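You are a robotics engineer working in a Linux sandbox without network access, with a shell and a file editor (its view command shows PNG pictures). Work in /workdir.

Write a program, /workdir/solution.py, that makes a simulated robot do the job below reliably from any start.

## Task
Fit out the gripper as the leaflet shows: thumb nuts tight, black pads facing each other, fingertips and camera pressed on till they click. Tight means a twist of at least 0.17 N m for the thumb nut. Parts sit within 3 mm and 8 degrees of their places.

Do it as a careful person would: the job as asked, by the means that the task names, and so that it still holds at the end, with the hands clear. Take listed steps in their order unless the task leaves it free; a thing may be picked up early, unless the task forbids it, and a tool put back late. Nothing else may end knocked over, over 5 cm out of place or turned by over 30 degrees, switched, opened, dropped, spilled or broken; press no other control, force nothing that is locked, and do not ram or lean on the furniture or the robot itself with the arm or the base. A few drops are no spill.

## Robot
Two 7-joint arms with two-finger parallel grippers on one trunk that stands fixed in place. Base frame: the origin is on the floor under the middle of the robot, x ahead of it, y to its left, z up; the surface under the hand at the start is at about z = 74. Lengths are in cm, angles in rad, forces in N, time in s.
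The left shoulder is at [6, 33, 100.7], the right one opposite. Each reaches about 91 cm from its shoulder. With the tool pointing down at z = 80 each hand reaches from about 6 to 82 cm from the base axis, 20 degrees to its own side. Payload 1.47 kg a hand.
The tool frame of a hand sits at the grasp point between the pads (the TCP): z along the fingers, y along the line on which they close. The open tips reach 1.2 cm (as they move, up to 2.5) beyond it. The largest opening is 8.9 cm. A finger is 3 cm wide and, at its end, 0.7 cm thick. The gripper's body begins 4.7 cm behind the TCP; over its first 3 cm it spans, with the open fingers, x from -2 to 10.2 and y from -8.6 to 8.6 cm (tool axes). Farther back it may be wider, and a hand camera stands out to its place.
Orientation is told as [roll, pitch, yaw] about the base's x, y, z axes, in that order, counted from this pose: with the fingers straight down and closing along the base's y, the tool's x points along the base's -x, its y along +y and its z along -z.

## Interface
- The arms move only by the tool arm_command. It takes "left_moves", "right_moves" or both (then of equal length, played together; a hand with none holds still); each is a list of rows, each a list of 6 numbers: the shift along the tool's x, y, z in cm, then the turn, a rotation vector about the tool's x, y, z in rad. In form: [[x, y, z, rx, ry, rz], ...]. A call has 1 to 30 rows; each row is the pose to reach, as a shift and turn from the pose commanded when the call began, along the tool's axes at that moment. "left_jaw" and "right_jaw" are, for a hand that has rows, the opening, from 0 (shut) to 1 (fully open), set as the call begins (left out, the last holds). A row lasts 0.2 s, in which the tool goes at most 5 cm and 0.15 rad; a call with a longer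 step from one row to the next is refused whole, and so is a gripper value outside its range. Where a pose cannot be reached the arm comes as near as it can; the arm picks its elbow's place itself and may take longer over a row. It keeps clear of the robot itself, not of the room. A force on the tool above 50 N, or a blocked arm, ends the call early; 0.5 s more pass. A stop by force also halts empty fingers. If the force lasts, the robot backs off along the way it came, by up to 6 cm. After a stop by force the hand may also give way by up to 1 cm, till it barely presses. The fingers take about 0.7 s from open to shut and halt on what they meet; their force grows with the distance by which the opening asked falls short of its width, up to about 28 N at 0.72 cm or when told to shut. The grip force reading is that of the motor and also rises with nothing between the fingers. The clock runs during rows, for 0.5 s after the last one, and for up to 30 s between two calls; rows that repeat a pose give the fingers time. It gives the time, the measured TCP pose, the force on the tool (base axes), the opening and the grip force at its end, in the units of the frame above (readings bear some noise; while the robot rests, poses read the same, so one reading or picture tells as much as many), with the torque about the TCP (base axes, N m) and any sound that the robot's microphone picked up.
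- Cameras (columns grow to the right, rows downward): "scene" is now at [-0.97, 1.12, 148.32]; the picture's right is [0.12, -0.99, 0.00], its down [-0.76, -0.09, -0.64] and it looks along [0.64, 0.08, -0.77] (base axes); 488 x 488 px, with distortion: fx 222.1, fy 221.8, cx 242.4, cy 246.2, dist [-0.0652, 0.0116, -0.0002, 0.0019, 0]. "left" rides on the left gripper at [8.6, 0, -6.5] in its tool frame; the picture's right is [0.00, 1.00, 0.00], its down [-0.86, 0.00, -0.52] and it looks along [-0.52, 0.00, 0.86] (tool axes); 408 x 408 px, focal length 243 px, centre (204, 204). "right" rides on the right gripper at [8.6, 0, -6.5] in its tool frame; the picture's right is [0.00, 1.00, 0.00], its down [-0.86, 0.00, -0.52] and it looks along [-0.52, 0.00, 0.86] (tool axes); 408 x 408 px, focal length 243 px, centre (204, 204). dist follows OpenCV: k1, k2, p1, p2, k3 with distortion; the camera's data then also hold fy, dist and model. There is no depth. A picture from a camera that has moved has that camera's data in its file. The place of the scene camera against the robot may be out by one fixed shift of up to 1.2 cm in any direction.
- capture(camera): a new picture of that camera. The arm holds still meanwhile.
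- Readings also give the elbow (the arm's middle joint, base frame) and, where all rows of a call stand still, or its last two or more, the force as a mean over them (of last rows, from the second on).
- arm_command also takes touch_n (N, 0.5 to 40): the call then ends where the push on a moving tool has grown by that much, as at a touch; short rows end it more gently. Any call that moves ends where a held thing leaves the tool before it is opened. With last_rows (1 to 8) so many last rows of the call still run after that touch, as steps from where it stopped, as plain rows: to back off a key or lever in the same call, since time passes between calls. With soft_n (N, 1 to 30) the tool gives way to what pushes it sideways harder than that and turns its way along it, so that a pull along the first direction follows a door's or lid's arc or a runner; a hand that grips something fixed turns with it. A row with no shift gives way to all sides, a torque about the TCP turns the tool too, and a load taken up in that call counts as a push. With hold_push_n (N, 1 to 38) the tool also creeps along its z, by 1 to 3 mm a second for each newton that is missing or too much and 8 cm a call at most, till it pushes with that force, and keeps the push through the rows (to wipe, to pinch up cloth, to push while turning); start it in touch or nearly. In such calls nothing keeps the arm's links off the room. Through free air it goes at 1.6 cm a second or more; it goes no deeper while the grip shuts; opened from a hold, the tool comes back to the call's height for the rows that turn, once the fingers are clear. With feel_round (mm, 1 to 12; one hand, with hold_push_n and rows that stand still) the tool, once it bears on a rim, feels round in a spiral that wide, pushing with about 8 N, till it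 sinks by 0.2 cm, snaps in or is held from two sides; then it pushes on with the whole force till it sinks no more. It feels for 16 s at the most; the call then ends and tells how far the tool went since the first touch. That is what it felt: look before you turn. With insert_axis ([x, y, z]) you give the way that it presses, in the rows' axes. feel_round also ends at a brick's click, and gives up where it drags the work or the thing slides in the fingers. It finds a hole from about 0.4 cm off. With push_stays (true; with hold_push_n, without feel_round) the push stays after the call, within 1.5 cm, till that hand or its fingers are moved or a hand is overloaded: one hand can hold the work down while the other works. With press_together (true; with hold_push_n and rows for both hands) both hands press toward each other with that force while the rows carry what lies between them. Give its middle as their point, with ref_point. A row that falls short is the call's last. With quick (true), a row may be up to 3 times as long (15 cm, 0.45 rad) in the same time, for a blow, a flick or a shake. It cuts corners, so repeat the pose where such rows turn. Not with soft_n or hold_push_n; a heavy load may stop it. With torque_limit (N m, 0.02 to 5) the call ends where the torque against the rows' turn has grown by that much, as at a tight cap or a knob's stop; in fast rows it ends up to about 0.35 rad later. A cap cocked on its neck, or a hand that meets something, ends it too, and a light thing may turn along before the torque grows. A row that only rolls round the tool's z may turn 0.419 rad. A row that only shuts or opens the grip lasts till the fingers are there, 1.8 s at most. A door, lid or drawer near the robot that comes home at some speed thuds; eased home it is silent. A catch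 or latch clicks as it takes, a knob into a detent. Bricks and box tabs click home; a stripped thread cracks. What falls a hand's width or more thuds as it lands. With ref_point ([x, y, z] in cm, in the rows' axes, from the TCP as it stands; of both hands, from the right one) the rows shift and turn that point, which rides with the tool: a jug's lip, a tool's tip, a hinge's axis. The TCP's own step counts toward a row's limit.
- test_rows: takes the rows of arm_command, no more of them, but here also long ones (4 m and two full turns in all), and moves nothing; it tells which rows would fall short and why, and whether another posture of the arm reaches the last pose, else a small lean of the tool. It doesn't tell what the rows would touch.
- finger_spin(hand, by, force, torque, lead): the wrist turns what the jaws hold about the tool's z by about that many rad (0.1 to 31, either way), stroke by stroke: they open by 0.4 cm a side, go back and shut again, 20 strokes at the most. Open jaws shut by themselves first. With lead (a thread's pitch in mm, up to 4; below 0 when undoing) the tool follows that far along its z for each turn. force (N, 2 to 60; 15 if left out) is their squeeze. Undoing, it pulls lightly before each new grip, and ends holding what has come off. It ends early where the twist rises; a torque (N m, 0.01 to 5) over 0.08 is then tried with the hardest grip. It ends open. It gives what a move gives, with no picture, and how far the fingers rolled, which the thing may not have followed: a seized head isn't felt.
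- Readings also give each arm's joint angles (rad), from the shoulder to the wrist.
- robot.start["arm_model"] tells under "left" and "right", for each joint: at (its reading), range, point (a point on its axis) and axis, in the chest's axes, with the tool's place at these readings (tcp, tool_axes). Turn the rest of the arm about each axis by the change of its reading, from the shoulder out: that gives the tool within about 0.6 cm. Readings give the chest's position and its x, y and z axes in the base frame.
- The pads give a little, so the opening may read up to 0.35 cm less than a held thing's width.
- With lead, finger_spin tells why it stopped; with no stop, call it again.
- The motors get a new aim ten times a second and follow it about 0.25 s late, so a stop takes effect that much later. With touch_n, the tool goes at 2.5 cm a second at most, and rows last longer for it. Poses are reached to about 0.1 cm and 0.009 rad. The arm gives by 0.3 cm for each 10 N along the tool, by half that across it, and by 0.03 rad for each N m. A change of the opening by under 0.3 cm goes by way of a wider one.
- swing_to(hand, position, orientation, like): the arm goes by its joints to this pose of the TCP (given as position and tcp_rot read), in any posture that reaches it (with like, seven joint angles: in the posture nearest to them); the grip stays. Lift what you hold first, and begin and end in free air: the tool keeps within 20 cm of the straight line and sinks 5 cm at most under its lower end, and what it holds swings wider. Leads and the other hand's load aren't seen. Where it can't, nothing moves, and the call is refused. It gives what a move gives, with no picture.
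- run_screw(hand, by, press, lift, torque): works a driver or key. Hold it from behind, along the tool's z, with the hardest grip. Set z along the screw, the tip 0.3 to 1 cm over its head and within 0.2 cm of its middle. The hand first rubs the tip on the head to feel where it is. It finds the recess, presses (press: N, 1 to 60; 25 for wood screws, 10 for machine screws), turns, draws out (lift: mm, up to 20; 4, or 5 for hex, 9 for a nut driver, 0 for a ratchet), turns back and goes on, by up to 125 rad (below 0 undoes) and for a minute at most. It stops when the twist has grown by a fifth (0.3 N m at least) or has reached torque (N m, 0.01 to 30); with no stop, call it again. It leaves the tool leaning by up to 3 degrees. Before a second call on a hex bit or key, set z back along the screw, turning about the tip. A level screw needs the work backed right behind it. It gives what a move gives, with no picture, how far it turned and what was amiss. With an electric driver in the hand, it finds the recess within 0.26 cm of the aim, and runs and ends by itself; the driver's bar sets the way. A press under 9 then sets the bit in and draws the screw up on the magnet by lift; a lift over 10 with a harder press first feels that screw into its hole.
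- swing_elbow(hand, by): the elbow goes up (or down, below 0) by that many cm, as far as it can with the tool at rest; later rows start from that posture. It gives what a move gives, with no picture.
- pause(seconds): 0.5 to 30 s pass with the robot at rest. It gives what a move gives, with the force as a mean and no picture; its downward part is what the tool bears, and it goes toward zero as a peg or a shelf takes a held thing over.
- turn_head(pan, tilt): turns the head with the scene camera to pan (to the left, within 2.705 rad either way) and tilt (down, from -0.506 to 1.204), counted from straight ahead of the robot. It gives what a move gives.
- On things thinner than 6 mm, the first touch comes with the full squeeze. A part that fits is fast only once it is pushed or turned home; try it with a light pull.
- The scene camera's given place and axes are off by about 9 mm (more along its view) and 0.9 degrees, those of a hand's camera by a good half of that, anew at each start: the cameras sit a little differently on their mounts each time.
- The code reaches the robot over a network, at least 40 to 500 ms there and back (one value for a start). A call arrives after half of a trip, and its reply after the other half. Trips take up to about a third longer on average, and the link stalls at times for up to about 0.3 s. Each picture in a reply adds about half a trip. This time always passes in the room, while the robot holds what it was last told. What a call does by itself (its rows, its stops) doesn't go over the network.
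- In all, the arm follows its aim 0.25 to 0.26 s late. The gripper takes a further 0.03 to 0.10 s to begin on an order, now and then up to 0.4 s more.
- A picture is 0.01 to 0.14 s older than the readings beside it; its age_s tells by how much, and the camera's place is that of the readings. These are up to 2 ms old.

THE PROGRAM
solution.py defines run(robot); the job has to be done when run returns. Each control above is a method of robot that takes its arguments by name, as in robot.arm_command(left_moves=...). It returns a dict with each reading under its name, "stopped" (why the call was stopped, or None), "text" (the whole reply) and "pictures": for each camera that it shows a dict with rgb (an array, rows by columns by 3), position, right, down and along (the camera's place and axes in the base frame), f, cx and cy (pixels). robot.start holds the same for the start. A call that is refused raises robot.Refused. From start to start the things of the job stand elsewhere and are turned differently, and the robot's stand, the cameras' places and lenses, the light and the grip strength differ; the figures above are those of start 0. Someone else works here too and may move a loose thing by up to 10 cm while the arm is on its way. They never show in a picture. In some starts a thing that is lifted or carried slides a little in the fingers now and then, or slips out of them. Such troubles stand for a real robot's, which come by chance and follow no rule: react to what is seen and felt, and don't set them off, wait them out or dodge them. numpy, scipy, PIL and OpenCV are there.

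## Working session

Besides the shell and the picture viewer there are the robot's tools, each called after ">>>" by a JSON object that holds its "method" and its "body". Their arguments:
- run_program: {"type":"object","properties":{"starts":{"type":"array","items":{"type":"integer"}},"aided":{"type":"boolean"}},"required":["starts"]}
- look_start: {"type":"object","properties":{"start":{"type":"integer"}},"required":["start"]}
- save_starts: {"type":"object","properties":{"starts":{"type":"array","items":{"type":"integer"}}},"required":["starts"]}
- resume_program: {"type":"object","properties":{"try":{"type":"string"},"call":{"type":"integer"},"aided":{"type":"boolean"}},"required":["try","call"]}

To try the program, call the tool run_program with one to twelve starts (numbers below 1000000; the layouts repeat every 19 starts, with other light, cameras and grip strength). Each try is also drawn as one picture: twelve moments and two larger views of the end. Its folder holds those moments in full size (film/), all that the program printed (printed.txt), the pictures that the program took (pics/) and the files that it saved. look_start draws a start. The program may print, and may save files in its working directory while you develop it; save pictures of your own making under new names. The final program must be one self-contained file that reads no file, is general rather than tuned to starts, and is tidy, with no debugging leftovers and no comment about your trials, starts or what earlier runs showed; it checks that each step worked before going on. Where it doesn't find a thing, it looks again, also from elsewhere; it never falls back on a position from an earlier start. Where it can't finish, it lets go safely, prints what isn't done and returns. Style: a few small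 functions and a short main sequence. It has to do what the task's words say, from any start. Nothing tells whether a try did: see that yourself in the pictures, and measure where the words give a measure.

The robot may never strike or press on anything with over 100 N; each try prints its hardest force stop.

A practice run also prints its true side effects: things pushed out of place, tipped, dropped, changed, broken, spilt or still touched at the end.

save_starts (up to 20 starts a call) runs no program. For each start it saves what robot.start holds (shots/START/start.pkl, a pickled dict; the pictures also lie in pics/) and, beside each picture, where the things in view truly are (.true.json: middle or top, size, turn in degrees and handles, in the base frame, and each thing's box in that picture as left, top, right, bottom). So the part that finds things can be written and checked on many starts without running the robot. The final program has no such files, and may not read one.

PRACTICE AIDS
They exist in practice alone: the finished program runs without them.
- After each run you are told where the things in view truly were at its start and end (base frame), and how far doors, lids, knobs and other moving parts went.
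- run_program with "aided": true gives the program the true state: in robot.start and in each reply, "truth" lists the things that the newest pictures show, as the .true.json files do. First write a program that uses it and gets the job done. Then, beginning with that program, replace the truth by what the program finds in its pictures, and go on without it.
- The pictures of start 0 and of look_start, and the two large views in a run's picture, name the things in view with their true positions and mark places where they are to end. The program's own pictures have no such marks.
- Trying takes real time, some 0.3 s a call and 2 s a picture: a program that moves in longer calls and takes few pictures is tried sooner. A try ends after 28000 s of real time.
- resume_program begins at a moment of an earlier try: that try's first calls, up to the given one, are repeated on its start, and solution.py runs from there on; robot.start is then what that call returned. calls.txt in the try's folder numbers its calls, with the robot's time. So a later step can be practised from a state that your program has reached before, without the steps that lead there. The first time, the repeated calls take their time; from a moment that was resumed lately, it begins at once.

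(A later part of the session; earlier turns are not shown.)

```bash
cd /workdir; cat src/4_vision.py src/5_find.py
```

```text
# ---------------------------------------------------------------- seeing

class View:
    """A picture of a hand camera."""

    def __init__(self, hand, picture):
        self.hand, self.jaws = hand, jaw_solids(hand.width)
        self.given = pose(picture["position"], turn_of(np.array([picture[k] for k in ("right", "down", "along")]).T))
        self.f, self.centre = picture["f"], np.array([picture["cx"], picture["cy"]]) - 0.5
        self.rgb = picture["rgb"].astype(np.float32) / 255
        self.lab = cv2.GaussianBlur(cv2.cvtColor(self.rgb, cv2.COLOR_RGB2Lab) * np.float32([1, 1.5, 1.5]), (0, 0), 0.6)
        shade = np.log(cv2.GaussianBlur(self.rgb, (0, 0), 0.8) + 0.03)
        self.tint = np.dstack([shade[..., 0] - shade[..., 1], shade[..., 2] - shade[..., 1], shade.mean(2)])
        self.locate()

    def locate(self):
        self.tool = pose(np.median(self.hand.offsets or [np.zeros(3)], 0)) @ self.given @ inv(MOUNT)
        self.camera = self.tool @ self.hand.mount
        self.eye, self.inward = self.camera[:3, 3], inv(self.camera)

    def colours(self):
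        return Colours(self)

    def project(self, P):
        Q = apply(self.inward, P)
        return Q[..., :2] / np.maximum(Q[..., 2:], 1e-3) * self.f + self.centre

    def shows(self, P, others=()):
        """Which points are in the picture and hidden neither by the hand nor by other things."""
        uv = self.project(P)
        seen = (uv > 5).all(1) & (uv < np.array(self.rgb.shape[1::-1]) - [6, 24]).all(1)
        for solids, T, margin in [(self.jaws, self.tool, 0.2)] + [(t.kind.solids, t.T, 0.04) for t in others]:
            if seen.any():
                back = inv(T)
                seen[seen] = ~hidden(solids, apply(back, P[seen]), apply(back, self.eye), margin)
        return seen

    def outline(self, thing, others=(), spacing=4.0):
        """The thing's visible edge points: their places, their pixels and the edges' normals in the picture."""
        gap = max(0.12, spacing * np.linalg.norm(thing.middle - self.eye) / self.f)
        P, D = thing.kind.outline(apply(inv(thing.T), self.eye), gap)
        P, D = apply(thing.T, P), D @ thing.T[:3, :3].T
        seen = self.shows(P, in_between(others, thing, self.eye))
        P, D = P[seen], D[seen]
        uv = self.project(P)
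        return P, uv, unit(self.project(P + 0.01 * D) - uv)[:, ::-1] * [1, -1]

    def nearest_edges(self, uv, normal, reach):
        """The offset along each normal to the likeliest edge, and its strength."""
        t = np.arange(-reach - 1, reach + 1.01, 0.5)
        across = uv[:, None] + t[:, None] * normal[:, None]
        profile = sum(sample(self.lab, across + a * normal[:, None, ::-1] * [-1, 1]) for a in (-1, 0, 1)) / 3
        slope = np.linalg.norm(profile[:, 2:] - profile[:, :-2], axis=2)
        peak = (slope[:, 1:-1] >= slope[:, :-2]) & (slope[:, 1:-1] > slope[:, 2:])
        merit = peak * np.sqrt(slope[:, 1:-1]) * np.exp(-(t[2:-2] / reach) ** 2)
        row, best = np.arange(len(uv)), merit.argmax(1)
        a, b, c = (slope[row, best + k] for k in range(3))
        return t[best + 2] + 0.5 * np.clip(0.5 * (a - c) / (a - 2 * b + c - 1e-9), -0.5, 0.5), b * (merit.max(1) > 0)


def sample(image, uv):
    return cv2.remap(image, uv.astype(np.float32), None, cv2.INTER_CUBIC, borderMode=cv2.BORDER_REPLICATE)


def in_between(others, thing, eye):
    """The other things that may hide a part of this one."""
    ray = thing.middle - eye
    return [t for t in others if t is not thing and t.kind.radius + thing.kind.radius > np.linalg.norm(
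        t.middle - eye - np.clip((t.middle - eye) @ ray / (ray @ ray), 0, 1) * ray)]


def edge_equations(view, thing, others, reach):
    """Rows that tie each edge offset to a step of the thing and to a step of the camera on its mount."""
    P, uv, normal = view.outline(thing, others)
    if len(P) < 4:
        return np.zeros((0, 6)), np.zeros((0, 6)), np.zeros(0), np.zeros(0)
    offset, strength = view.nearest_edges(uv, normal, reach)
    Q = apply(view.inward, P)
    slope = np.c_[normal, -(normal * Q[:, :2]).sum(1) / Q[:, 2]] * view.f / Q[:, 2:]
    world = slope @ view.camera[:3, :3].T
    return (np.c_[world, np.cross(P - thing.T[:3, 3], world)], -np.c_[slope, np.cross(Q, slope)],
            offset, np.clip((strength - 1) / 5, 0, 1))


def robust_step(J, offset, weight, reach, stiffness, gone):
    """Least squares that forgives stray edges, held to the prior from which it has already gone so far."""
    step = np.zeros(J.shape[1])
    for k in range(10):
        w = 4 * weight / (1 + ((offset - J @ step) / ((0.15 * reach + 0.1) * max(1, 4 - k))) ** 2) ** 2
        step = np.linalg.solve(J.T @ (J * w[:, None]) + stiffness, J.T @ (w * offset) - stiffness @ gone)
    return step


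def fit(thing, views, spread, others=(), axes=np.eye(3), reaches=(4, 2.5, 1.5, 1.5)):
    """Moves the thing onto its edges; spread is how far it may shift and turn along and about the axes.

    Returns the share of its outline that then lies on an edge.
    """
    frame = np.kron(np.eye(2), axes)
    stiffness, gone = frame @ np.diag(np.array(spread, float) ** -2) @ frame.T, np.zeros(6)
    for reach in reaches:
        J, _, offset, weight = map(np.concatenate, zip(*[edge_equations(v, thing, others, reach) for v in views]))
        if len(J) < 8:
            return 0.0
        step = robust_step(J, offset, weight, reach, stiffness, gone)
        thing.T, gone = nudged(thing.T, step), gone + step
    return np.sum(np.minimum(1, 2 * weight) * (np.abs(offset - J @ step) < 0.7)) / (len(J) + 5)


def calibrate(hands, stand, views, others):
    """Finds how each camera sits on its hand, along with the stand's place."""
    stiffness = np.diag(np.array([2, 2, 0.5, 1e-3, 1e-3, 0.1] + ([0.5] * 3 + [0.02] * 3) * len(hands)) ** -2.0)
    gone = np.zeros(len(stiffness))
    for reach in (12, 10, 7, 5, 3, 2, 1.5, 1.5):
        rows = []
        for view in views:
            view.locate()
            of_stand, of_camera, offset, weight = edge_equations(view, stand, others, reach)
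            rows.append((np.hstack([of_stand] + [of_camera * (h is view.hand) for h in hands]), offset, weight))
        J, offset, weight = map(np.concatenate, zip(*rows))
        step = robust_step(J, offset, weight, reach, stiffness, gone)
        stand.T, gone = nudged(stand.T, step[:6]), gone + step
        for hand, change in zip(hands, step[6:].reshape(-1, 6)):
            hand.mount = hand.mount @ pose(change[:3], change[3:])
    for view in views:
        view.locate()
    return np.mean(np.abs(offset - J @ step) < 0.7)


# ---------------------------------------------------------------- finding things

# log(red / green), log(blue / green) and log(brightness), less those of the table: mean and spread
PAINTS = {"table": ((0, 0, 0), (0.012, 0.014, 0.15)), "slate": ((0.08, 0.16, -0.42), (0.02, 0.025, 0.18)),
          "steel": ((0.075, 0.09, -0.1), (0.035, 0.04, 0.3)), "paper": ((0.11, 0.08, 0.3), (0.02, 0.02, 0.15)),
          "red": ((0.88, 0.06, -0.35), (0.16, 0.05, 0.25)), "blue": ((-0.13, 0.36, -0.6), (0.07, 0.1, 0.3)),
          "black": ((0.09, 0.12, -1.15), (0.06, 0.08, 0.35)), "brass": ((0.33, -0.8, -0.58), (0.06, 0.15, 0.3)),
          "orange": ((0.73, -0.64, -0.63), (0.07, 0.16, 0.35)), "wood": ((0.3, -0.21, -0.25), (0.04, 0.06, 0.4)),
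          "shell": ((0.08, 0.11, -0.35), (0.025, 0.04, 0.35))}
STRANGE = -1.5  # the misfit beyond which a pixel is taken for something else
CELL = 0.5
ON_TABLE = (0.6, 0.6, 0.03, 0.003, 0.003, 0.15)
ANYHOW = (0.6, 0.6, 0.6, 0.15, 0.15, 0.15)


class Colours:
    """How well the pixels of a view match the paints."""

    def __init__(self, view):
        self.view, hand = view, view.hand
        if hand.table_tint is None:
            hand.table_tint = np.median(view.tint[:len(view.tint) // 2], (0, 1))
        jaws = np.any([self.cover(s, view.tool, 15) for s in view.jaws], 0)
        table = (np.abs(view.tint - hand.table_tint)[..., :2].max(2) < 0.03) & ~jaws
        self.table = cv2.erode(table.astype(np.uint8), np.ones((7, 7))) > 0
        self.tint = view.tint - (np.median(view.tint[self.table], 0) if self.table.any() else hand.table_tint)
        self.blind = jaws | ~self.hull(np.argwhere(self.table)[:, ::-1], 3)
        self.misfits = {}

    def misfit(self, paint):
        if paint not in self.misfits:
            mean, spread = np.float32(PAINTS[paint])
            blend = np.clip(self.tint @ (mean / spread ** 2) / (np.sum((mean / spread) ** 2) + 1e-6), 0.6, 1)
            off = (self.tint - blend[..., None] * mean) / spread
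            self.misfits[paint] = 4 * np.log1p((off ** 2).sum(2) / 5) + np.log(spread).sum()
        return self.misfits[paint]

    def hull(self, uv, margin):
        mask = np.zeros(self.view.tint.shape[:2], np.uint8)
        if len(uv):
            corners = cv2.convexHull(np.int32(np.clip(uv, -20000, 20000).round()))
            cv2.polylines(cv2.fillConvexPoly(mask, corners, 1), [corners], True, 1, margin)
        return mask > 0

    def cover(self, solid, T, margin=5):
        """The pixels that a solid takes up."""
        P = apply(T, solid.skin(np.linalg.norm(solid.hi - solid.lo) / 8))
        return self.hull(self.view.project(P[apply(self.view.inward, P)[:, 2] > 1]), margin)

    def evidence(self, paints, known):
        """How much each pixel speaks for each paint (up to 1) or against it, beside the things already known."""
        usual = np.minimum(self.misfit("table"), STRANGE)
        blind, taken = self.blind.copy(), np.zeros_like(self.blind)
        for thing in known:
            for solid in thing.kind.solids:
                mask = self.cover(solid, thing.T)
                if solid.paint in (None, "paper"):
                    blind |= mask
                else:
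                    taken |= mask
                    usual[mask] = np.minimum(usual[mask], self.misfit(solid.paint)[mask])
        votes = np.tanh((usual - np.array([self.misfit(p) for p in paints])) / 2)
        votes[paints == "steel"] = np.maximum(votes[paints == "steel"], -0.5)
        votes = np.where(taken, np.maximum(votes, -0.25), votes) * ~blind
        return np.pad(votes, ((0, 0), (1, 1), (1, 1)))


def votes_at(view, votes, P, paint=0):
    u, v = np.moveaxis(np.clip(view.project(P) + 1.5, 0, np.array(votes.shape[:0:-1]) - 1).astype(int), -1, 0)
    return votes[paint, v, u]


def telling(kind, poses):
    """The spots' normals, and which spots show their paint: the sides of steel only mirror the table."""
    N = kind.spots[1] @ np.swapaxes(poses[..., :3, :3], -1, -2)
    return N, N[..., 2] > np.where(kind.spots[2] == "steel", 0.6, -0.6)


def likely_poses(kind, evidence, centre, reach, turns):
    """Yields, for one likely place after another, the poses in which the thing best fills its colours."""
    n, rim = int(reach / CELL), int(kind.radius / CELL) + 2
    side = np.arange(-n - rim, n + rim + 1) * CELL
    main = np.unique(kind.spots[2], return_counts=True)[1] > 0.12 * len(kind.spots[2])
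    any_paint = [(view, votes[main].max(0, keepdims=True)) for view, votes in evidence]

    @functools.lru_cache(None)
    def layer(k):
        P = centre + grid(side, side, [(k + 0.5) * 2 * CELL])
        votes = np.array([votes_at(view, votes, P) for view, votes in any_paint])
        return (votes.sum(0) / (np.abs(votes).sum(0) + 1.5)).reshape(len(side), -1)

    def filled(T):
        P = apply(T, kind.spots[0][telling(kind, T)[1]][:70])
        cells = np.floor(P / [CELL, CELL, 2 * CELL] + [rim + 0.5, rim + 0.5, 0]).astype(int)
        return sum(layer(k)[i:i + 2 * n + 1, j:j + 2 * n + 1] for i, j, k in cells) / len(P)

    scores, places = np.array([filled(T).ravel() for T in turns]), grid(side[rim:-rim], side[rim:-rim], [0])
    while np.isfinite(scores).any():
        near = np.flatnonzero(np.linalg.norm(places - places[scores.max(0).argmax()], axis=1) < 1 + kind.radius / 2)
        best = near[np.argsort(-scores[:, near], 1)[:, :8]]
        poses = np.repeat(turns, best.shape[1], 0)
        poses[:, :3, 3] += centre + places[best.ravel()]
        yield poses
        scores[:, near] = -np.inf


def support(kind, poses, evidence):
    """For each pose, the votes on the thing's faces summed over the views, and how many were cast."""
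    P, paint = apply(poses, kind.spots[0]), np.unique(kind.spots[2], return_inverse=True)[1]
    N, counts = telling(kind, poses)
    facing = np.array([np.maximum((N * unit(view.eye - P)).sum(2), 0) for view, _ in evidence]) * counts
    votes = facing * [votes_at(view, votes, P, paint) for view, votes in evidence] / (0.4 * counts.sum(1).mean())
    return votes.sum((0, 2)), np.abs(votes).sum((0, 2))


def breed(kind, poses, evidence, spread):
    """Breeds these poses toward the one that the colours support best."""
    rng = np.random.default_rng(0)
    for scale in (2, 1.5, 1.5, 1, 1, 0.7, 0.7, 0.4):
        poses = poses[np.argsort(-support(kind, poses, evidence)[0])[:15]]
        young = [nudged(T @ pose(kind.middle), scale * rng.normal(0, spread) * rng.random())
                 for T in np.repeat(poses, 5, 0)]
        poses = np.concatenate([poses, young @ pose(-kind.middle)])
    return poses[support(kind, poses, evidence)[0].argmax()]


def end_for_end(thing):
    """The thing's pose after half a turn about the middle of its first solid."""
    middle = (thing.kind.solids[0].lo + thing.kind.solids[0].hi) / 2
    return thing.T @ pose(middle, UP * np.pi) @ pose(-middle)


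def judged(kind, T, evidence, known, spread):
    """Fits the thing from this pose on; gives its merit, by edges and by colours, and the thing."""
    thing = Thing(kind, T)
    edges = fit(thing, [view for view, _ in evidence], spread, known, reaches=(6, 4, 2.5, 1.5, 1.5))
    votes, cast = support(kind, thing.T[None], evidence)
    thing.dbg = (edges, votes[0] / (cast[0] + 0.5), cast[0], spread is ANYHOW)
    return edges + 0.7 * votes[0] / (cast[0] + 0.5) - 0.12 * (spread is ANYHOW), thing


def matches(kind, poses, evidence, known):
    """Yields the thing as fitted in the likeliest of its turns at one place, with its merit."""
    middle = apply(poses[0], kind.middle)
    evidence = [e for e in evidence if e[0].shows(apply(poses[0], kind.spots[0][:30]), known).any()]
    evidence = sorted(evidence, key=lambda e: np.linalg.norm(e[0].eye - middle))[:9]
    scores = support(kind, poses, evidence)[0] if evidence else np.zeros(len(poses))
    least = max(0.6 * scores.max(), 0.1)
    for _ in range(4):
        if scores.max() < least:
            return
        alike = kind.turned(poses, poses[scores.argmax()]) < 0.7
        scores[alike] = 0
        for spread in (ON_TABLE, ANYHOW) if kind.grips else (ON_TABLE,):
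            merit, thing = judged(kind, breed(kind, poses[alike], evidence, spread), evidence, known, spread)
            yield merit, thing
            if kind in (STAND, PLATE, TIP):
                yield judged(kind, end_for_end(thing), evidence, known, spread)
            if merit > 1.35:
                break


def find(kind, views, known, centre, reach, fallen=False):
    """Looks for a thing of this kind round a point on the table; None if the pictures show none."""
    evidence = [(v, v.colours.evidence(np.unique(kind.spots[2]), known)) for v in views]
    yaws = np.radians(np.arange(-45, 46, 9) if kind is LEAFLET else np.arange(0, 360, 15))
    turns = np.array([flat(0, 0, 0, yaw) @ rest for rest in kind.rests[:6 if fallen else 1] for yaw in yaws])
    best, found = 0.0, None
    for poses in itertools.islice(likely_poses(kind, evidence, centre, reach, turns), 6):
        best, found = max([(best, found), *matches(kind, poses, evidence, known)], key=lambda m: m[0])
        if best > 1.1:
            break
    if found:
        found.merit = best
    return found


def table_outline(views, height):
    """The corners of the piece of the table that these pictures show."""
    side = np.arange(-120, 120.0)
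    P = grid(side[120:], side, [height])
    votes = np.array([votes_at(v, np.pad(v.colours.table, 1)[None], P) for v in views])
    return cv2.convexHull(np.float32(P[votes.any(0), :2]))[:, 0]
```

```bash
cd /workdir; cat src/6_plan.py src/7_job.py
```

```text
# ---------------------------------------------------------------- planning

PARKED = Kind("parked hand", [Rod(0, 0, 10.5, (-2, 45))])
BACK_OFF = 6.5
Plan = collections.namedtuple("Plan", "cost hand start grasp width opening goal")


def clearance(world, hand, poses, width, things, load=None):
    """For each tool pose, the room left round the hand, the arm and the load (points in the tool frame)."""
    poses = np.asarray(poses)
    skin, berth = hand_skin(width)
    if load is not None:
        skin, berth = np.vstack([skin, load]), np.r_[berth, np.zeros(len(load))]
    wrist, elbow = hand.posture(poses)[2:]
    P = np.concatenate([apply(poses, skin), np.linspace(wrist, elbow, 4, axis=1)], 1)
    berth = np.r_[berth, 7, 7, 6, 5]
    room = np.minimum(P[..., 2] - world.table - berth, 3)
    for thing in list(things) + [Thing(PARKED, pose(h.home)) for h in world.hands if h is not hand]:
        Q = apply(inv(thing.T), P.reshape(-1, 3)).reshape(P.shape)
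        near = thing.kind.bounds.distance(Q) - berth < room
        if near.any():
            gap = np.min([s.distance(Q[near]) for s in thing.kind.solids], 0)
            room[near] = np.minimum(room[near], gap - np.broadcast_to(berth, near.shape)[near])
    return room.min(1)


@functools.lru_cache(None)
def grasps(kind):
    """Tool poses in the thing's frame, with the width between the pads and a cost."""
    found = []
    for middle, axis, width, cost in kind.grips:
        for sign, angle in itertools.product((-1, 1), np.radians(np.arange(-180, 180, 10))):
            y = sign * np.eye(3)[axis]
            z = pose(turn=y * angle)[:3, :3] @ -UP
            for depth, aside in itertools.product((1.5, 1.1, 0.7, 0.25), (0, -0.7, 0.7)):
                G = np.eye(4)
                G[:3, :3] = np.c_[np.cross(y, z), y, z]
                G[:3, 3] = middle - G[:3, :3] @ [aside, 0, finger_end(width) - depth]
                found.append((G, width, cost + abs(aside) + 1.2 * (1.5 - depth)))
    return [np.array(column) for column in zip(*found)]


def backed(T, distances):
    return [T @ pose((0, 0, -d)) for d in distances]


def room_to_grip(world, hand, thing, place, grasp, width, opening):
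    """The room for gripping, or letting go of, the thing at this place, and for lifting or lowering it."""
    others, T = world.others(thing), place @ grasp
    way_in = backed(T, (0, 1.5, 3, 4.5, BACK_OFF))
    way_up = [raised(T, h) for h in (0, 1.5, 3.2)]
    if not np.isfinite(hand.strain(np.array(way_in + way_up))).all():
        return -1.0
    return min(clearance(world, hand, way_in, opening, others + [Thing(thing.kind, place)]).min() + 0.1,
               clearance(world, hand, way_up, width, others).min() + 0.1)


def plan_move(world, thing, goals, start=None, limit=np.inf):
    """The hand and grasp that take the thing to one of the goals at the least cost, or None."""
    G, widths, costs = grasps(thing.kind)
    ends = [(thing.T if start is None else start) @ thing.kind.twins, np.asarray(goals)]
    ranked = []
    for hand in world.hands:
        strains = [end_strain(world, hand, places[:, None] @ G, widths) for places in ends]
        total = costs + strains[0].min(0) + 1.5 * strains[1].min(0) + (hand is not world.busy)
        ranked += [(total[i], i, hand, [s[:, i] for s in strains]) for i in np.flatnonzero(np.isfinite(total))]
    best = None
    for bound, i, hand, strains in sorted(ranked, key=lambda r: r[:2])[:400]:
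        if bound > (best.cost - 0.3 if best else limit):
            break
        for slack in (1.8, 0.9):
            cost, chosen = costs[i] + (hand is not world.busy) + 1.5 * (slack < 1), []
            for places, strain, weight in zip(ends, strains, (1, 1.5)):
                for k in np.argsort(strain)[:min(8, np.isfinite(strain).sum())]:
                    room = room_to_grip(world, hand, thing, places[k], G[i], widths[i], widths[i] + slack)
                    if room > 0.1:
                        cost += weight * strain[k]
                        chosen.append(places[k])
                        break
                else:
                    break
            if len(chosen) == 2:
                if not best or cost < best.cost:
                    best = Plan(cost, hand, chosen[0], G[i], widths[i], widths[i] + slack, chosen[1])
                break
    return best


def end_strain(world, hand, T, widths):
    """The strain of tool poses, infinite where a finger would dig into the table."""
    lowest = (T[..., 2, 3] + finger_end(widths) * T[..., 2, 2] - 1.55 * np.abs(T[..., 2, 0])
              - (widths / 2 + 0.9) * np.abs(T[..., 2, 1]))
    return np.where(lowest > world.table + 0.06, hand.strain(T), np.inf)


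def route(world, hand, B, width):
    """Via poses on which the hand and its load get to B without touching anything."""
    A, things = hand.aim, world.others(hand.held)
    load = apply(inv(hand.hold), hand.held.kind.skin) if hand.held else None
    room_a, room_b = clearance(world, hand, [A, B], width, things, load)

    def free(a, b):
        poses = np.array(hand.line(a, b, 1.5, 0.08))
        spare, roll = hand.posture(poses)[:2]
        from_a, from_b = (np.linalg.norm(poses[:, :3, 3] - T[:3, 3], axis=1) for T in (A, B))
        need = np.minimum(np.minimum(room_a + 0.1 * from_a, room_b + 0.1 * from_b) - 0.15, 1.2)
        return (spare.min() > 0.3 and np.abs(roll).max() < max(2.95, abs(roll[0]) + 0.01)
                and (clearance(world, hand, poses, width, things, load) > need).all())

    def stations(T):
        inward = unit((hand.shoulder - T[:3, 3]) * [1, 1, 0])
        for rise, pull in itertools.product((0, 3, 6, 10, 14, 19, 25), (0, 7, 15, 25)):
            via = pose(UP * rise + inward * pull) @ T
            if rise + pull == 0 or free(T, via):
                yield via

    if free(A, B):
        return [B]
    pairs = itertools.product(stations(A), stations(B))
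    for a, b in sorted(pairs, key=lambda p: apart(A, p[0])[0] + apart(*p)[0] + apart(p[1], B)[0])[:250]:
        if free(a, b):
            return [T for T, end in ((a, A), (b, B)) if apart(T, end)[0] > 0.1] + [B]
    raise Trouble(f"the {hand.name} hand has no free way")


def viewpoints(world, hand, point, distance, width=OPEN):
    """Tool poses from which the camera looks at the point, and the cost of each."""
    poses = []
    for spin, pitch in grid(np.radians(np.arange(-180, 180, 15)), np.linspace(-0.6, 0.4, 6)):
        T = pose(turn=UP * spin) @ pose(turn=(0, pitch, 0)) @ DOWN
        T[:3, 3] = point - apply(T @ MOUNT, (0, 0, distance))
        poses.append(T)
    poses = np.array(poses)
    cost = hand.strain(poses)
    poses, cost = poses[np.isfinite(cost)], cost[np.isfinite(cost)]
    free = clearance(world, hand, poses, width, world.things) > 1.3 if len(poses) else []
    return poses[free], cost[free]


# ---------------------------------------------------------------- the job

class World:
    def __init__(self, robot):
        self.robot, self.table = robot, 74.0
        self.hands = [Hand(robot, "left"), Hand(robot, "right")]
        self.things, self.busy = [], None

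    def others(self, thing):
        return [t for t in self.things if t is not thing]

    def all(self, kind, fixed):
        return [t for t in self.things if t.kind is kind and t.fixed == fixed]


def travel(world, hand, T, width=None):
    """Takes the hand to the pose, after parking the other one."""
    if world.busy not in (None, hand):
        park(world, world.busy)
    world.busy = hand
    for via in route(world, hand, T, hand.width if width is None else max(width, hand.width)):
        if not hand.go(via, 2.5 if hand.held else 4.0, width=width):
            raise Trouble(f"the {hand.name} hand was stopped on its way")


def park(world, hand):
    world.busy = None
    travel(world, hand, tool_pose(hand.home, np.pi + np.clip(hand.roll, -2.2, 2.2)))
    world.busy = None


def look(world, hand, point, distance, along, width=OPEN):
    """Takes a picture of the point, looking as nearly as it can along the given direction."""
    poses, cost = viewpoints(world, hand, np.asarray(point, float), distance, width)
    if not len(poses):
        raise Trouble("no place to look from")
    sight = (poses @ MOUNT)[:, :3, 2]
    travel(world, hand, poses[np.argmin(0.1 * cost + np.arccos(np.clip(sight @ unit(along), -1, 1)))], width)
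    return hand.capture()


def sight(bearing, dip):
    return np.array([np.cos(bearing) * np.cos(dip), np.sin(bearing) * np.cos(dip), -np.sin(dip)])


def bearing_to(hand, point):
    return np.arctan2(*(point - hand.shoulder)[1::-1])


def survey(world, stand):
    """Pictures of the stand from many sides, and of the table round it."""
    views = []
    park(world, world.hands[1])
    for hand in world.hands:
        for x, y in ((52, 24), (74, 28)):
            point = np.array([x, stand.T[1, 3] * 0.5 + y * hand.side, world.table])
            views.append(look(world, hand, point, 36, sight(0, 1.05)))
        ahead = bearing_to(hand, stand.middle)
        for turn, dip in ((1.3, 1.1), (0.4, 0.65), (-0.3, 1.3), (-1.2, 0.9)):
            views.append(look(world, hand, stand.middle, 25, sight(ahead + turn * hand.side, dip)))
        point = np.array([48, stand.T[1, 3], world.table])
        views.append(look(world, hand, point, 34, sight(-0.6 * hand.side, 1.1)))
    return views


ON_PINS = (0.1, 0.1, 0.02, 0.002, 0.002, 0.03)
IN_HAND = (0.08, 0.05, 0.08, 0.01, 0.03, 0.01)


def pick(world, thing, plan):
    hand = plan.hand
    thing.T = plan.start
    travel(world, hand, thing.T @ plan.grasp @ pose((0, 0, -BACK_OFF)), plan.opening)
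    fit(thing, [hand.capture()], ON_TABLE, world.things)
    if not hand.go(thing.T @ plan.grasp, 2.0, touch_n=6):
        raise Trouble("touched")
    hand.jaws(max(0, plan.width - 1.2))
    hand.held, hand.hold = thing, inv(thing.T) @ hand.at
    print("   width", hand.width, plan.width, hand.force, hand.reply[hand.name + "_finger_force"])
    hand.go(raised(hand.aim, 3.2), 1.5)


def see_hold(world, hand):
    """Looks how the held thing sits in the fingers."""
    thing, view = hand.held, hand.capture()
    thing.T = view.tool @ inv(hand.hold)
    score = fit(thing, [view], IN_HAND, world.things, view.tool[:3, :3])
    hand.hold = inv(thing.T) @ view.tool
    return view


def hover(world, hand, support, seat):
    thing = hand.held
    travel(world, hand, raised(support.T @ seat, thing.kind.engage + 1.2) @ hand.hold)
    for _ in range(2):
        view = see_hold(world, hand)
        if support.kind is not STAND:
            fit(support, [view], ON_PINS, world.things, reaches=(3, 2, 1.5))
        above = raised(support.T @ seat, thing.kind.engage + 0.4)
        print("   hover err", show(inv(above) @ thing.T))
        hand.go(above @ inv(thing.T) @ hand.aim)
```

```bash
cd /workdir; cat dev/aid.py dev/build.py dev/lib.py dev/ds.py; echo ------; cat dev/t8.py dev/t6.py dev/t10.py; echo -----; cat dev/e5.py dev/e8.py dev/e7.py dev/e9.py dev/e6.py dev/e4.py; cat dev/par.sh
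```

```text
# ---- dev only
import pickle, base64, time as _time
np.set_printoptions(suppress=True,precision=3,linewidth=200)
KINDS={k.name:k for k in (STAND,LEAFLET,WALL,REST,PLATE,BODY,FINGER,NUT,TIP,CAMERA)}
def from_truth(t):
    k=KINDS.get(t['name']); c=np.array(t['centre']); yaw=np.radians(t['yaw'])
    if k is None: return None
    yaw+={PLATE:np.pi/2,BODY:np.pi/2,REST:np.pi/2,FINGER:np.pi,TIP:np.pi,CAMERA:np.pi/2,NUT:0}[k]
    T=flat(*c,yaw)@pose(-k.middle)
    if t['tilt']==0 and abs(t['foot_top_z'][0]-74)<.15: T[2,3]=74
    return Thing(k,T)
def show(T): return f"{T[:3,3]} {turn_of(T)}"
def dump(world,tag):
    st=dict(arm_model={h.name:h.model for h in world.hands},table=world.table,busy=world.busy and world.busy.name,things=[(t.kind.name,t.T,t.fixed,{k:v for k,v in t.__dict__.items() if k not in('kind','T','fixed','views')}) for t in world.things],
      hands=[dict(mount=h.mount,offsets=h.offsets,aim=h.aim,at=h.at,width=h.width,hold=h.hold,held=world.things.index(h.held) if h.held else None) for h in world.hands],call=CALLS[0])
    pickle.dump(st,open(f'state_{tag}.pkl','wb')); print('== state',tag,'call',CALLS[0]); pickle.dump(LOG,open('log.pkl','wb'))
def restore(robot,st):
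    w=World(robot); w.table=st['table']; w.things=[]
    for n,T,f,extra in st['things']:
        t=Thing(KINDS[n],T,f); t.__dict__.update(extra); w.things.append(t)
    for h,s in zip(w.hands,st['hands']):
        h.mount,h.offsets,h.aim,h.hold=s['mount'],s['offsets'],s['aim'],s['hold']; h.held=None if s['held'] is None else w.things[s['held']]
        if h.name==st['busy']: w.busy=h
    CALLS[0]=st['call']
    return w
CALLS=[0]; TRUTH={}; LOG=[]
class Spy:
    def __init__(s,robot,st=None):
        s.r=robot; s.start=dict(robot.start)
        if st: s.start.setdefault('arm_model',st['arm_model'])
        s.Refused=robot.Refused; s.verbose=False
    def __getattr__(s,n):
        f=getattr(s.r,n)
        def g(**k):
            r=f(**k); CALLS[0]+=1
            LOG.append((n,k,{a:b for a,b in r.items() if a not in('pictures',)}))
            if n=='capture' or r['stopped']: pickle.dump(LOG,open('log.pkl','wb'))
            if 'truth' in r: TRUTH['last']=r['truth']
            extra=[l for l in r['text'].split('\n') if not l.startswith(('time','left_','right_','chest','head pan','taken','truth','left joints','right joints')) and l.strip()]
            txt=' | '.join(extra).replace("the commanded pose now lies on the row's line, as far along as the tool got",'').replace('the force on the tool changed by as much as was asked','touch').replace('the commanded pose is now the measured one','').replace('stopped in ','')
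            if r['stopped'] or extra: print(f'   [{CALLS[0]} {n[:6]}]',txt[:260] or r['stopped'])
            return r
        return g
_capture=Hand.capture
VIEWLOG=[]
def capture(self):
    v=_capture(self); v.call=CALLS[0]; v.width=self.width
    VIEWLOG.append(dict(call=v.call,hand=self.name,width=self.width,at=self.at,aim=self.aim)); pickle.dump(VIEWLOG,open('views.pkl','wb'))
    return v
Hand.capture=capture
_fit=fit; FITS=[]
def fit(thing,views,spread,others=(),*a,**k):
    T0=thing.T; q=_fit(thing,views,spread,others,*a,**k)
    FITS.append(dict(kind=thing.kind.name,T0=T0,T=thing.T,q=q,spread=spread,views=[(v.call,v.hand.name,v.camera,v.tool,v.width) for v in views],others=[(t.kind.name,t.T) for t in others if t is not thing]))
    if LOUD[0]: print(f'   fit#{len(FITS)-1} {thing.kind.name} q={q:.2f} d={thing.T[:3,3]-T0[:3,3]} {turn_of(thing.T@inv(T0))}'); pickle.dump(FITS,open('fits.pkl','wb'))
    return q
LOUD=[True]
def describe(p): return f"cost {p.cost:.1f} {p.hand.name} w{p.width} o{p.opening:.1f} G{p.grasp[:3,3]} pick {np.degrees(spin_and_lean(p.start@p.grasp)[0]):.0f}/{np.degrees(np.linalg.norm(spin_and_lean(p.start@p.grasp)[1])):.0f} place {np.degrees(spin_and_lean(p.goal@p.grasp)[0]):.0f}/{np.degrees(np.linalg.norm(spin_and_lean(p.goal@p.grasp)[1])):.0f}" if p else 'NO PLAN'
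import sys,glob,pickle,json,base64
src=''.join(open(f).read() for f in sorted(glob.glob('/workdir/src/[0-9]*.py')))
if len(sys.argv)>1:
    src+=open('/workdir/dev/aid.py').read()+open('/workdir/dev/'+sys.argv[1]).read()
    if '__STANDS__' in src:
        st=pickle.load(open('/workdir/tmp/stands.pkl','rb')); d={}
        for s in range(19):
            t=[t for t in json.load(open(f'/workdir/shots/{s}/pics/000_scene.true.json'))['things'] if t['name']=='camera plate']
            t=t or [t for t in json.load(open(f'/workdir/shots/{s}/pics/000_left.true.json'))['things'] if t['name']=='camera plate']
            t=t[0]; d[(t['centre'][0],t['centre'][1],t['yaw'],s)]=(round(float(st[s]['x']),1),round(float(st[s]['y']),1))
        src=src.replace('__STANDS__',repr(d))
    if len(sys.argv)>2:
        b=open(sys.argv[2],'rb').read(); src=src.replace('__STATE__','pickle.loads(base64.b64decode(%r))'%base64.b64encode(b)); print('call',pickle.loads(b)['call'])
else: src=src.rstrip()+'\n'
compile(src,'s','exec'); open('/workdir/solution.py','w').write(src)
# offline: load the sources, fake hands and views from saved pictures
import glob,json,pickle,sys,time,os
for f in sorted(glob.glob('/workdir/src/[0-9]*.py')): exec(compile(open(f).read(),f,'exec'),globals())
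np.set_printoptions(suppress=True,precision=3,linewidth=200)
class FakeRobot:
    def __init__(s,start=0): s.start=pickle.load(open(f'/workdir/shots/{start}/start.pkl','rb'))
def load_view(hand,f,width=8.87):
    j=json.load(open(f[:-4]+'.json')); j['rgb']=cv2.imread(f)[...,::-1].copy(); hand.width=width
    v=View(hand,j); v.file=f; return v
def draw(v,things,z=2,crop=None,others=(),at=None,gamma=1):
    im=cv2.resize((v.rgb**gamma*255).astype(np.uint8),None,fx=z,fy=z,interpolation=cv2.INTER_CUBIC); alluv=[]
    for t in things:
        P,uv,n=v.outline(t,others,2.5); alluv.append(uv)
        for u in (uv+.5)*z-.5: cv2.circle(im,(int(round(u[0]*16)),int(round(u[1]*16))),10,(0,255,255),-1,cv2.LINE_AA,4)
    if crop:
        c=(v.project(things[0].middle if at is None else at))*z
        im=cv2.getRectSubPix(im,(crop,crop),tuple(float(x) for x in np.clip(c,0,408*z)))
    return np.ascontiguousarray(im[::-1,::-1])
def save(ims,cols,f='/workdir/tmp/a.png'):
    ims=list(ims)
    while len(ims)%cols: ims.append(ims[0]*0)
    cv2.imwrite(f,np.vstack([np.hstack(ims[i:i+cols]) for i in range(0,len(ims),cols)])[...,::-1])
class Kin(FakeRobot):
    """kinematic stand-in"""
    class Refused(Exception): pass
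    def __init__(s,start):
        super().__init__(start); s.state={k:v for k,v in s.start.items() if k not in('pictures','arm_model')}; s.h={n:Hand(s,n) for n in('left','right')}; s.T={n:h.at for n,h in s.h.items()}; s.rows=0; s.calls=0
    def arm_command(s,**k):
        s.calls+=1
        for n in s.T:
            if n+'_moves' in k:
                r=k[n+'_moves'][-1]; s.rows+=len(k[n+'_moves']); s.T[n]=T=s.T[n]@pose(r[:3],r[3:])
                s.state[n+'_position']=T[:3,3]; s.state[n+'_tcp_rot']=Rotation.from_matrix((T@DOWN)[:3,:3]).as_euler('xyz'); s.state[n+'_elbow']=s.h[n].posture(T)[3]; s.state[n+'_joint angles']=[0]*6+[s.h[n].posture(T)[1]*s.h[n].side]
            if n+'_jaw' in k: s.state[n+'_gripper_width']=k[n+'_jaw']*OPEN
        s.state.update(text='',stopped=None); return dict(s.state)
    def capture(s,camera):
        C=s.T[camera]@MOUNT
        return dict(pictures={camera:dict(position=C[:3,3],right=C[:3,0],down=C[:3,1],along=C[:3,2],f=243,cx=204,cy=204,rgb=np.full((408,408,3),100,np.uint8))})
_aid=open('/workdir/dev/aid.py').read(); exec(_aid[:_aid.index('CALLS=[0]')]); CALLS=[0]
STANDS=pickle.load(open('/workdir/tmp/stands.pkl','rb'))
def truth_of(s):
    out=[]
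    for c in ('scene','left','right'):
        for t in json.load(open(f'/workdir/shots/{s}/pics/000_{c}.true.json'))['things']:
            if not any(t['name']==o['name'] and t['centre']==o['centre'] for o in out): out.append(t)
    return out
def kin_world(s):
    Hand.tuck_elbow=lambda s:None; Hand.steady_rows=lambda s,p:min(25,len(p))
    w=World(Kin(s)); sx,sy=STANDS[s]['x'],STANDS[s]['y']
    w.things=[Thing(STAND,flat(sx,sy,74),True),Thing(LEAFLET,pose((81,sy,74),(0,.524,0)),True),Thing(WALL,flat(0,sy-60,74),True)]+[x for x in map(from_truth,truth_of(s)) if x]
    return w
exec([l for l in _aid.split('\n') if l.startswith('def describe')][0])
def load_state(f):
    s=int(f.split('start')[1].split('/')[0])%19; return restore(Kin(s),pickle.load(open(f,'rb')))
from lib import *
RUNS=sorted(glob.glob('/workdir/runs/02[12]_start*'),key=lambda r:int(r.split('start')[1])%19)
def dataset(run,calibrated=True):
    w=load_state(run+'/state_survey.pkl'); VL=pickle.load(open(run+'/views.pkl','rb'))
    files=sorted(f for f in glob.glob(run+'/pics/*.png') if '/000_' not in f); H={h.name:h for h in w.hands}
    if not calibrated:
        for h in w.hands: h.mount=MOUNT
    first=[load_view(H[n],f'{run}/pics/000_{n}.png') for n in H]
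    return w,first,[load_view(H[r['hand']],f,r['width']) for r,f in zip(VL,files)]
------
from ds import *
def err(t,ref):
    c=[(np.linalg.norm(r.middle-t.middle),min(apart(t.T@S,r.T)[1] for S in t.kind.twins)) for r in ref if r.kind is t.kind]
    return min(c) if c else (-1,-1)
def rep(t,ref):
    kind=t.kind; e=err(t,ref); tol=2.5 if kind in(STAND,LEAFLET) else .3
    return f"{kind.name.split()[-1][:4]} {t.dbg[0]:.2f}/{t.dbg[1]:.2f}{'*'*(t.dbg[3]>0)}"+(f" !!{e[0]:.1f},{np.degrees(e[1]):.0f}" if e[0]>tol or e[1]>.07 and kind is not NUT else '')
if __name__=='__main__':
  for s in map(int,sys.argv[1:]):
    w,first,views=dataset(RUNS[s],False); ref=w.things; C=np.array([65,0,74.]); t0=time.time(); known=[]; out=[]
    for v in first: v.colours
    lf=[t for n,k,r in pickle.load(open(RUNS[s]+'/log.pkl','rb')) for t in r.get('truth',[]) if 'leaf' in t['name']][0]; ref[1].T=flat(*lf['centre'][:2],74,np.radians(lf['yaw']+90))@pose((-9.65,0,0),(0,.524,0))
    st=find(STAND,first,[],C,45); out+=[rep(st,ref)]; lf=find(LEAFLET,first,[st],C,55); out+=[rep(lf,ref) if lf else 'LF NONE','w%.0f/%.0f'%(table_outline(first,74)[:,1].min()-ref[0].T[1,3],table_outline(views,74)[:,1].min()-ref[0].T[1,3]),'|']
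    views=first+views
    st=find(STAND,views,[],st.middle*[1,1,0]+[0,0,74],8); out+=[rep(st,ref)]; q=calibrate(w.hands,st,views,[]); out+=[f'cal {q:.2f} {err(st,ref)[0]:.2f}']; known=[st]; C[2]=st.T[2,3]
    for kind in (LEAFLET,BODY,PLATE,REST,CAMERA,TIP,TIP,NUT,NUT,FINGER,FINGER):
        t=find(kind,views,known,C,50)
        if t is None: out.append(kind.name+' NONE'); continue
        known.append(t); 
        if '!!' in rep(t,ref) or t.dbg[0]+.7*t.dbg[1]<1.15: out.append(rep(t,ref))
    print(s,round(time.time()-t0),' '.join(out),flush=True)
    pickle.dump([(t.kind.name,t.T) for t in known],open(f'/workdir/tmp/found{s}.pkl','wb'))
from lib import *
def goals_for(S):
    B=S@flat(0,0,4.7); F=[B@flat(0,4.4*s,6.7,-s*np.pi/2) for s in(1,-1)]
    return [(PLATE,[S@flat(0,0,4)]),(BODY,B@BODY.twins)]+[(FINGER,[f]) for f in F]+[(NUT,B@flat(0,6.3*s,7.5)@NUT.twins) for s in(1,-1)]+[(TIP,[f@flat(2.5,0,5.9)]) for f in F]+[(CAMERA,S@flat(-6.6,0,4.7)@CAMERA.twins)]
def real_world(s):
    w=kin_world(s); f=[Thing(KINDS[n],T) for n,T in pickle.load(open(f'/workdir/tmp/found{s}.pkl','rb'))]
    if s==18: f=[t for t in f if t.kind is not FINGER]+[t for t in w.things if t.kind is FINGER]
    w.things=f+[w.things[2]]
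    for t in w.things: t.fixed=not t.kind.grips
    return w
if __name__=='__main__':
  for s in map(int,sys.argv[1:]):
    w=real_world(s); S=w.things[0].T; out=[]; t0=time.time()
    for kind,goals in goals_for(S):
        ps=[(plan_move(w,t,goals),t) for t in w.all(kind,False)]
        if not ps: out.append('-'); continue
        p,t=min(ps,key=lambda p:p[0].cost if p[0] else 99)
        if p: out.append(f"{kind.name.split()[-1][:3]} {p.hand.name[0]}{p.cost:.0f}({np.degrees(np.linalg.norm(spin_and_lean(p.start@p.grasp)[1])):.0f})"); w.busy=p.hand
        else: out.append(kind.name.split()[-1][:3]+' NONE%s'%t.middle[:2].round())
        t.T=goals[0]; t.fixed=True
    print(s,' '.join(out),round(time.time()-t0),flush=True)
from t6 import *
def picks(w,t):
    G,widths,costs=grasps(t.kind); out=[]
    for h in w.hands:
        st=end_strain(w,h,(t.T@t.kind.twins)[:,None]@G,widths); ok=[]
        idx=np.argwhere(np.isfinite(st)); idx=idx[np.random.default_rng(0).permutation(len(idx))[:500]]
        for k,i in idx:
            P=t.T@t.kind.twins[k]
            if room_to_grip(w,h,t,P,G[i],widths[i],widths[i]+.9)>.1: ok.append((round(float(st[k,i]+costs[i]),1),int(np.degrees(np.linalg.norm(spin_and_lean(P@G[i])[1]))),float(widths[i])))
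        out.append((h.name[0],len(idx),len(ok),min(ok) if ok else None))
    return out
for s,kind,xy in [(4,NUT,(73,21)),(14,BODY,(81,25)),(14,TIP,(79,-4)),(18,FINGER,(94,-23)),(3,TIP,(77,6)),(5,CAMERA,(74,6)),(7,TIP,(75,15)),(9,TIP,(74,4)),(11,TIP,(74,15)),(13,TIP,(74,-23)),(17,TIP,(80,-18))]:
    w=real_world(s); t=min(w.all(kind,False),key=lambda t:np.linalg.norm(t.middle[:2]-xy)); print(s,kind.name,xy,int(np.degrees(yaw_of(t.T))),'early',picks(w,t),end=' ')
    for k,goals in goals_for(w.things[0].T):
        o=[x for x in w.all(k,False) if x is not t]
        if not o: break
        o[0].T=goals[0]; o[0].fixed=True
    print('late',picks(w,t),flush=True)
-----
ST=__STATE__
def status(h,goal,tag):
    P=h.at@inv(h.hold); print(f'   {tag}: part-goal',P[:3,3]-goal[:3,3],turn_of(P@inv(goal)),'F',h.force,'Tq',h.reply[h.name+'_torque'],'w',h.width,'t',h.reply['time'])
def bring(w,thing,support,seat,force=10):
    t=_time.time(); plan=plan_move(w,thing,support.T@seat@thing.kind.twins); print(thing.kind.name,describe(plan),round(_time.time()-t,1))
    pick(w,thing,plan); h=plan.hand; seat=inv(support.T)@plan.goal
    hover(w,h,support,seat); h.send([h.aim]); dump(w,'hover'+str(CALLS[0])); goal=support.T@seat
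    h.go(raised(h.aim,-thing.kind.engage-1.2),0.4,touch_n=force); status(h,goal,'down')
    return plan,h,goal
def leave(w,h,thing,plan,goal):
    h.jaws(plan.opening); h.held=None; thing.fixed=True; thing.T=goal
    h.go(h.aim@pose((0,0,-BACK_OFF)),2)
    fit(thing,[h.capture()],ON_PINS,w.things); print('   after',show(inv(goal)@thing.T))
    h.send([h.aim]); dump(w,'done'+str(CALLS[0]))
def put(w,thing,support,seat,force=10):
    plan,h,goal=bring(w,thing,support,seat,force)
    if (h.at@inv(h.hold))[2,3]-goal[2,3]>.25:
        h.send([h.aim]*2,hold_push_n=force,feel_round=2,insert_axis=(h.aim[:3,:3].T@-UP).tolist()); status(h,goal,'felt')
    see_hold(w,h); print('   seen',show(inv(goal)@thing.T))
    leave(w,h,thing,plan,goal)
ST=__STATE__
def status(h,goal,tag):
    P=h.at@inv(h.hold); print(f'   {tag}: part-goal',P[:3,3]-goal[:3,3],turn_of(P@inv(goal)),'F',h.force,'Tq',h.reply[h.name+'_torque'],'w',h.width,'t',h.reply['time'])
def bring(w,thing,support,seat,force=10):
    t=_time.time(); plan=plan_move(w,thing,support.T@seat@thing.kind.twins); print(thing.kind.name,describe(plan),round(_time.time()-t,1))
    pick(w,thing,plan); h=plan.hand; seat=inv(support.T)@plan.goal
    hover(w,h,support,seat); h.send([h.aim]); dump(w,'hover'+str(CALLS[0])); goal=support.T@seat
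    h.go(raised(h.aim,-thing.kind.engage-1.2),0.3,touch_n=force); status(h,goal,'down')
    return plan,h,goal
def leave(w,h,thing,plan,goal):
    h.jaws(plan.opening); h.held=None; thing.fixed=True; thing.T=goal
    h.go(h.aim@pose((0,0,-BACK_OFF)),2)
    fit(thing,[h.capture()],(.1,.1,.3,.002,.002,.03),w.things); print('   after',show(inv(goal)@thing.T))
    h.send([h.aim]); dump(w,'done'+str(CALLS[0]))
def put(w,thing,support,seat):
    plan,h,goal=bring(w,thing,support,seat,5)
    for f in (10,15,20,25,30,35):
        h.go(raised(h.aim,-1.5),0.1,touch_n=f); status(h,goal,f'f{f}'); print('   keys',[k for k in h.reply if 'left' not in k and 'right' not in k])
        if 'click' in h.reply['text']: break
    see_hold(w,h); print('   seen',show(inv(goal)@thing.T))
    leave(w,h,thing,plan,goal)
def run(robot):
    robot=Spy(robot,ST); w=restore(robot,ST); S=w.things[0].T; LOUD[0]=False
    plate=w.all(PLATE,True)[0]
    put(w,w.all(TIP,False)[0],w.all(FINGER,True)[0],flat(2.5,0,5.9))
    put(w,w.all(CAMERA,False)[0],plate,flat(-6.6,0,.7))
    pickle.dump(FITS,open('fits.pkl','wb'))
ST=__STATE__
def status(h,goal,tag):
    P=h.at@inv(h.hold); print(f'   {tag}: part-goal',P[:3,3]-goal[:3,3],turn_of(P@inv(goal)),'F',h.force,'Tq',h.reply[h.name+'_torque'],'w',h.width,'t',h.reply['time'])
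def bring(w,thing,support,seat,force=10):
    t=_time.time(); plan=plan_move(w,thing,support.T@seat@thing.kind.twins); print(thing.kind.name,describe(plan),round(_time.time()-t,1))
    pick(w,thing,plan); h=plan.hand; seat=inv(support.T)@plan.goal
    hover(w,h,support,seat); h.send([h.aim]); dump(w,'hover'+str(CALLS[0])); goal=support.T@seat
    h.go(raised(h.aim,-thing.kind.engage-1.2),0.4,touch_n=force); status(h,goal,'down')
    return plan,h,goal
def leave(w,h,thing,plan,goal):
    h.jaws(plan.opening); h.held=None; thing.fixed=True; thing.T=goal
    h.go(h.aim@pose((0,0,-BACK_OFF)),2)
    fit(thing,[h.capture()],ON_PINS,w.things); print('   after',show(inv(goal)@thing.T))
    h.send([h.aim]); dump(w,'done'+str(CALLS[0]))
def put(w,thing,support,seat,force=10):
    plan,h,goal=bring(w,thing,support,seat,force)
    if (h.at@inv(h.hold))[2,3]-goal[2,3]>.25:
        h.send([h.aim]*2,hold_push_n=force,feel_round=2,insert_axis=(h.aim[:3,:3].T@-UP).tolist()); status(h,goal,'felt')
    see_hold(w,h); print('   seen',show(inv(goal)@thing.T))
    leave(w,h,thing,plan,goal)
def run(robot):
    robot=Spy(robot,ST); w=restore(robot,ST); h=w.busy; nut=h.held; body=w.all(BODY,True)[0]; goal=body.T@flat(0,-6.3,7.5)
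    def st(tag):
        t=[t for t in h.reply.get('truth',[]) if 'nut' in t['name'] and t['centre'][2]>80]
        print(tag,'s%.3f'%spin_and_lean(h.at)[0],'w',h.width,'ff',h.reply['right_finger_force'],'F',h.force,'T',h.reply['right_torque'],[(x['centre'][2],x['yaw']) for x in t])
    c=h.at[:3,3].copy()
    def at(s): return tool_pose(c,s)
    a=-np.pi/2+.6
    def back(): h.send([h.aim]+[at(s) for s in np.linspace(spin_and_lean(h.aim)[0],a,5)[1:]],3.2)
    for lim in (.2,.25,.3,.35,.4):
        back(); h.send([h.aim]*2,0); h.send([at(a-.06*k) for k in range(1,19)],torque_limit=lim); st(f'own {lim}')
    for tq in (.25,.35):
        back(); h.read(robot.finger_spin(hand='right',by=1.0,lead=1.0,torque=tq,force=60)); h.aim=h.at; st(f'spin {tq}')
def run(robot):
    robot=Spy(robot); w=World(robot); L,R=w.hands
    R.go(tool_pose((45,-10,100),0))
    # left camera looking level along -y
    T=np.eye(4); a=unit(np.array([0.0,-1,0.12])); 
    C=np.eye(4); C[:3,2]=a; C[:3,1]=-unit(UP-a*(a@UP)); C[:3,0]=np.cross(C[:3,1],C[:3,2]); C[:3,3]=(45,26,106)
    T=C@inv(MOUNT); print(show(T),spin_and_lean(T),L.strain(T))
    L.go(tool_pose((45,25,105),-np.pi/2))
    print(L.go(T))
    out=[]
    for s in (0,np.pi/2,np.pi,-np.pi/2):
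        R.go(tool_pose((45,-10,100),s)); R.send([R.aim]); v=L.capture(); out.append((R.at,v.camera,R.width))
    R.go(tool_pose((45,-10,100),0)); R.jaws(3); R.send([R.aim]); v=L.capture(); out.append((R.at,v.camera,R.width))
    pickle.dump(out,open('out.pkl','wb'))
ST=__STATE__
def status(h,goal,tag):
    P=h.at@inv(h.hold); print(f'   {tag}: part-goal',P[:3,3]-goal[:3,3],turn_of(P@inv(goal)),'F',h.force,'Tq',h.reply[h.name+'_torque'],'w',h.width,'t',h.reply['time'])
def bring(w,thing,support,seat,force=10):
    t=_time.time(); plan=plan_move(w,thing,support.T@seat@thing.kind.twins); print(thing.kind.name,describe(plan),round(_time.time()-t,1))
    pick(w,thing,plan); h=plan.hand; seat=inv(support.T)@plan.goal
    hover(w,h,support,seat); h.send([h.aim]); dump(w,'hover'+str(CALLS[0])); goal=support.T@seat
    h.go(raised(h.aim,-thing.kind.engage-1.2),0.4,touch_n=force); status(h,goal,'down')
    return plan,h,goal
def leave(w,h,thing,plan,goal):
    h.jaws(plan.opening); h.held=None; thing.fixed=True; thing.T=goal
    h.go(h.aim@pose((0,0,-BACK_OFF)),2)
    fit(thing,[h.capture()],ON_PINS,w.things); print('   after',show(inv(goal)@thing.T))
    h.send([h.aim]); dump(w,'done'+str(CALLS[0]))
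def put(w,thing,support,seat,force=10):
    plan,h,goal=bring(w,thing,support,seat,force)
    if (h.at@inv(h.hold))[2,3]-goal[2,3]>.25:
        h.send([h.aim]*2,hold_push_n=force,feel_round=2,insert_axis=(h.aim[:3,:3].T@-UP).tolist()); status(h,goal,'felt')
    see_hold(w,h); print('   seen',show(inv(goal)@thing.T))
    leave(w,h,thing,plan,goal)
def run(robot):
    robot=Spy(robot,ST); w=restore(robot,ST); S=w.things[0].T
    plate=w.all(PLATE,True)[0]; plate.T=S@flat(0,0,4)
    body=w.all(BODY,True)[0]; body.T=S@flat(0,0,4.7)
    for s in (1,-1): put(w,w.all(FINGER,False)[0],body,flat(0,4.4*s,6.7,-s*np.pi/2))
    nut=w.all(NUT,False)[1]; plan,h,goal=bring(w,nut,body,flat(0,-6.3,7.5),4); h.send([h.aim]); dump(w,'nut')
STANDS=__STANDS__
def run(robot):
    robot=Spy(robot); LOUD[0]=False; w=World(robot); truth=robot.start['truth']
    body=[t for t in truth if t['name']=='camera plate'][0]['centre']
    key=min(STANDS,key=lambda k:np.linalg.norm(np.array(k[:2])-body[:2])+.05*abs(k[2]-[t for t in truth if t['name']=='camera plate'][0]['yaw']))
    sx,sy=STANDS[key]; pass
    stand=Thing(STAND,flat(sx,sy,74),True)
    w.things=[stand,Thing(LEAFLET,pose((81,sy,74),(0,.524,0)),True),Thing(WALL,flat(0,sy-60,74),True)]+[x for x in map(from_truth,truth) if x]
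    t=_time.time(); views=survey(w,stand); print('survey',_time.time()-t,robot.start['time'],w.busy.reply['time'])
    print('cal',calibrate(w.hands,stand,views,w.things),show(stand.T))
    w.table=stand.T[2,3]
    for t in w.things[3:]:
        T0=t.T; q=fit(t,views,[.5,.5,.5,.2,.2,.2] if t.kind is PLATE else [.5,.5,.02,.001,.001,.1],w.things); pass
    pickle.dump((truth,TRUTH),open('truth.pkl','wb'))
    w.busy.send([w.busy.aim]); dump(w,'survey')
#!/bin/bash
# par.sh script : run over 19 layouts on 2 cores
export OMP_NUM_THREADS=1 OPENBLAS_NUM_THREADS=1
cd /workdir; python3 $1 0 2 4 6 8 10 12 14 16 18 > tmp/p0.txt 2>&1 & python3 $1 1 3 5 7 9 11 13 15 17 > tmp/p1.txt 2>&1; wait; cat tmp/p0.txt tmp/p1.txt
```

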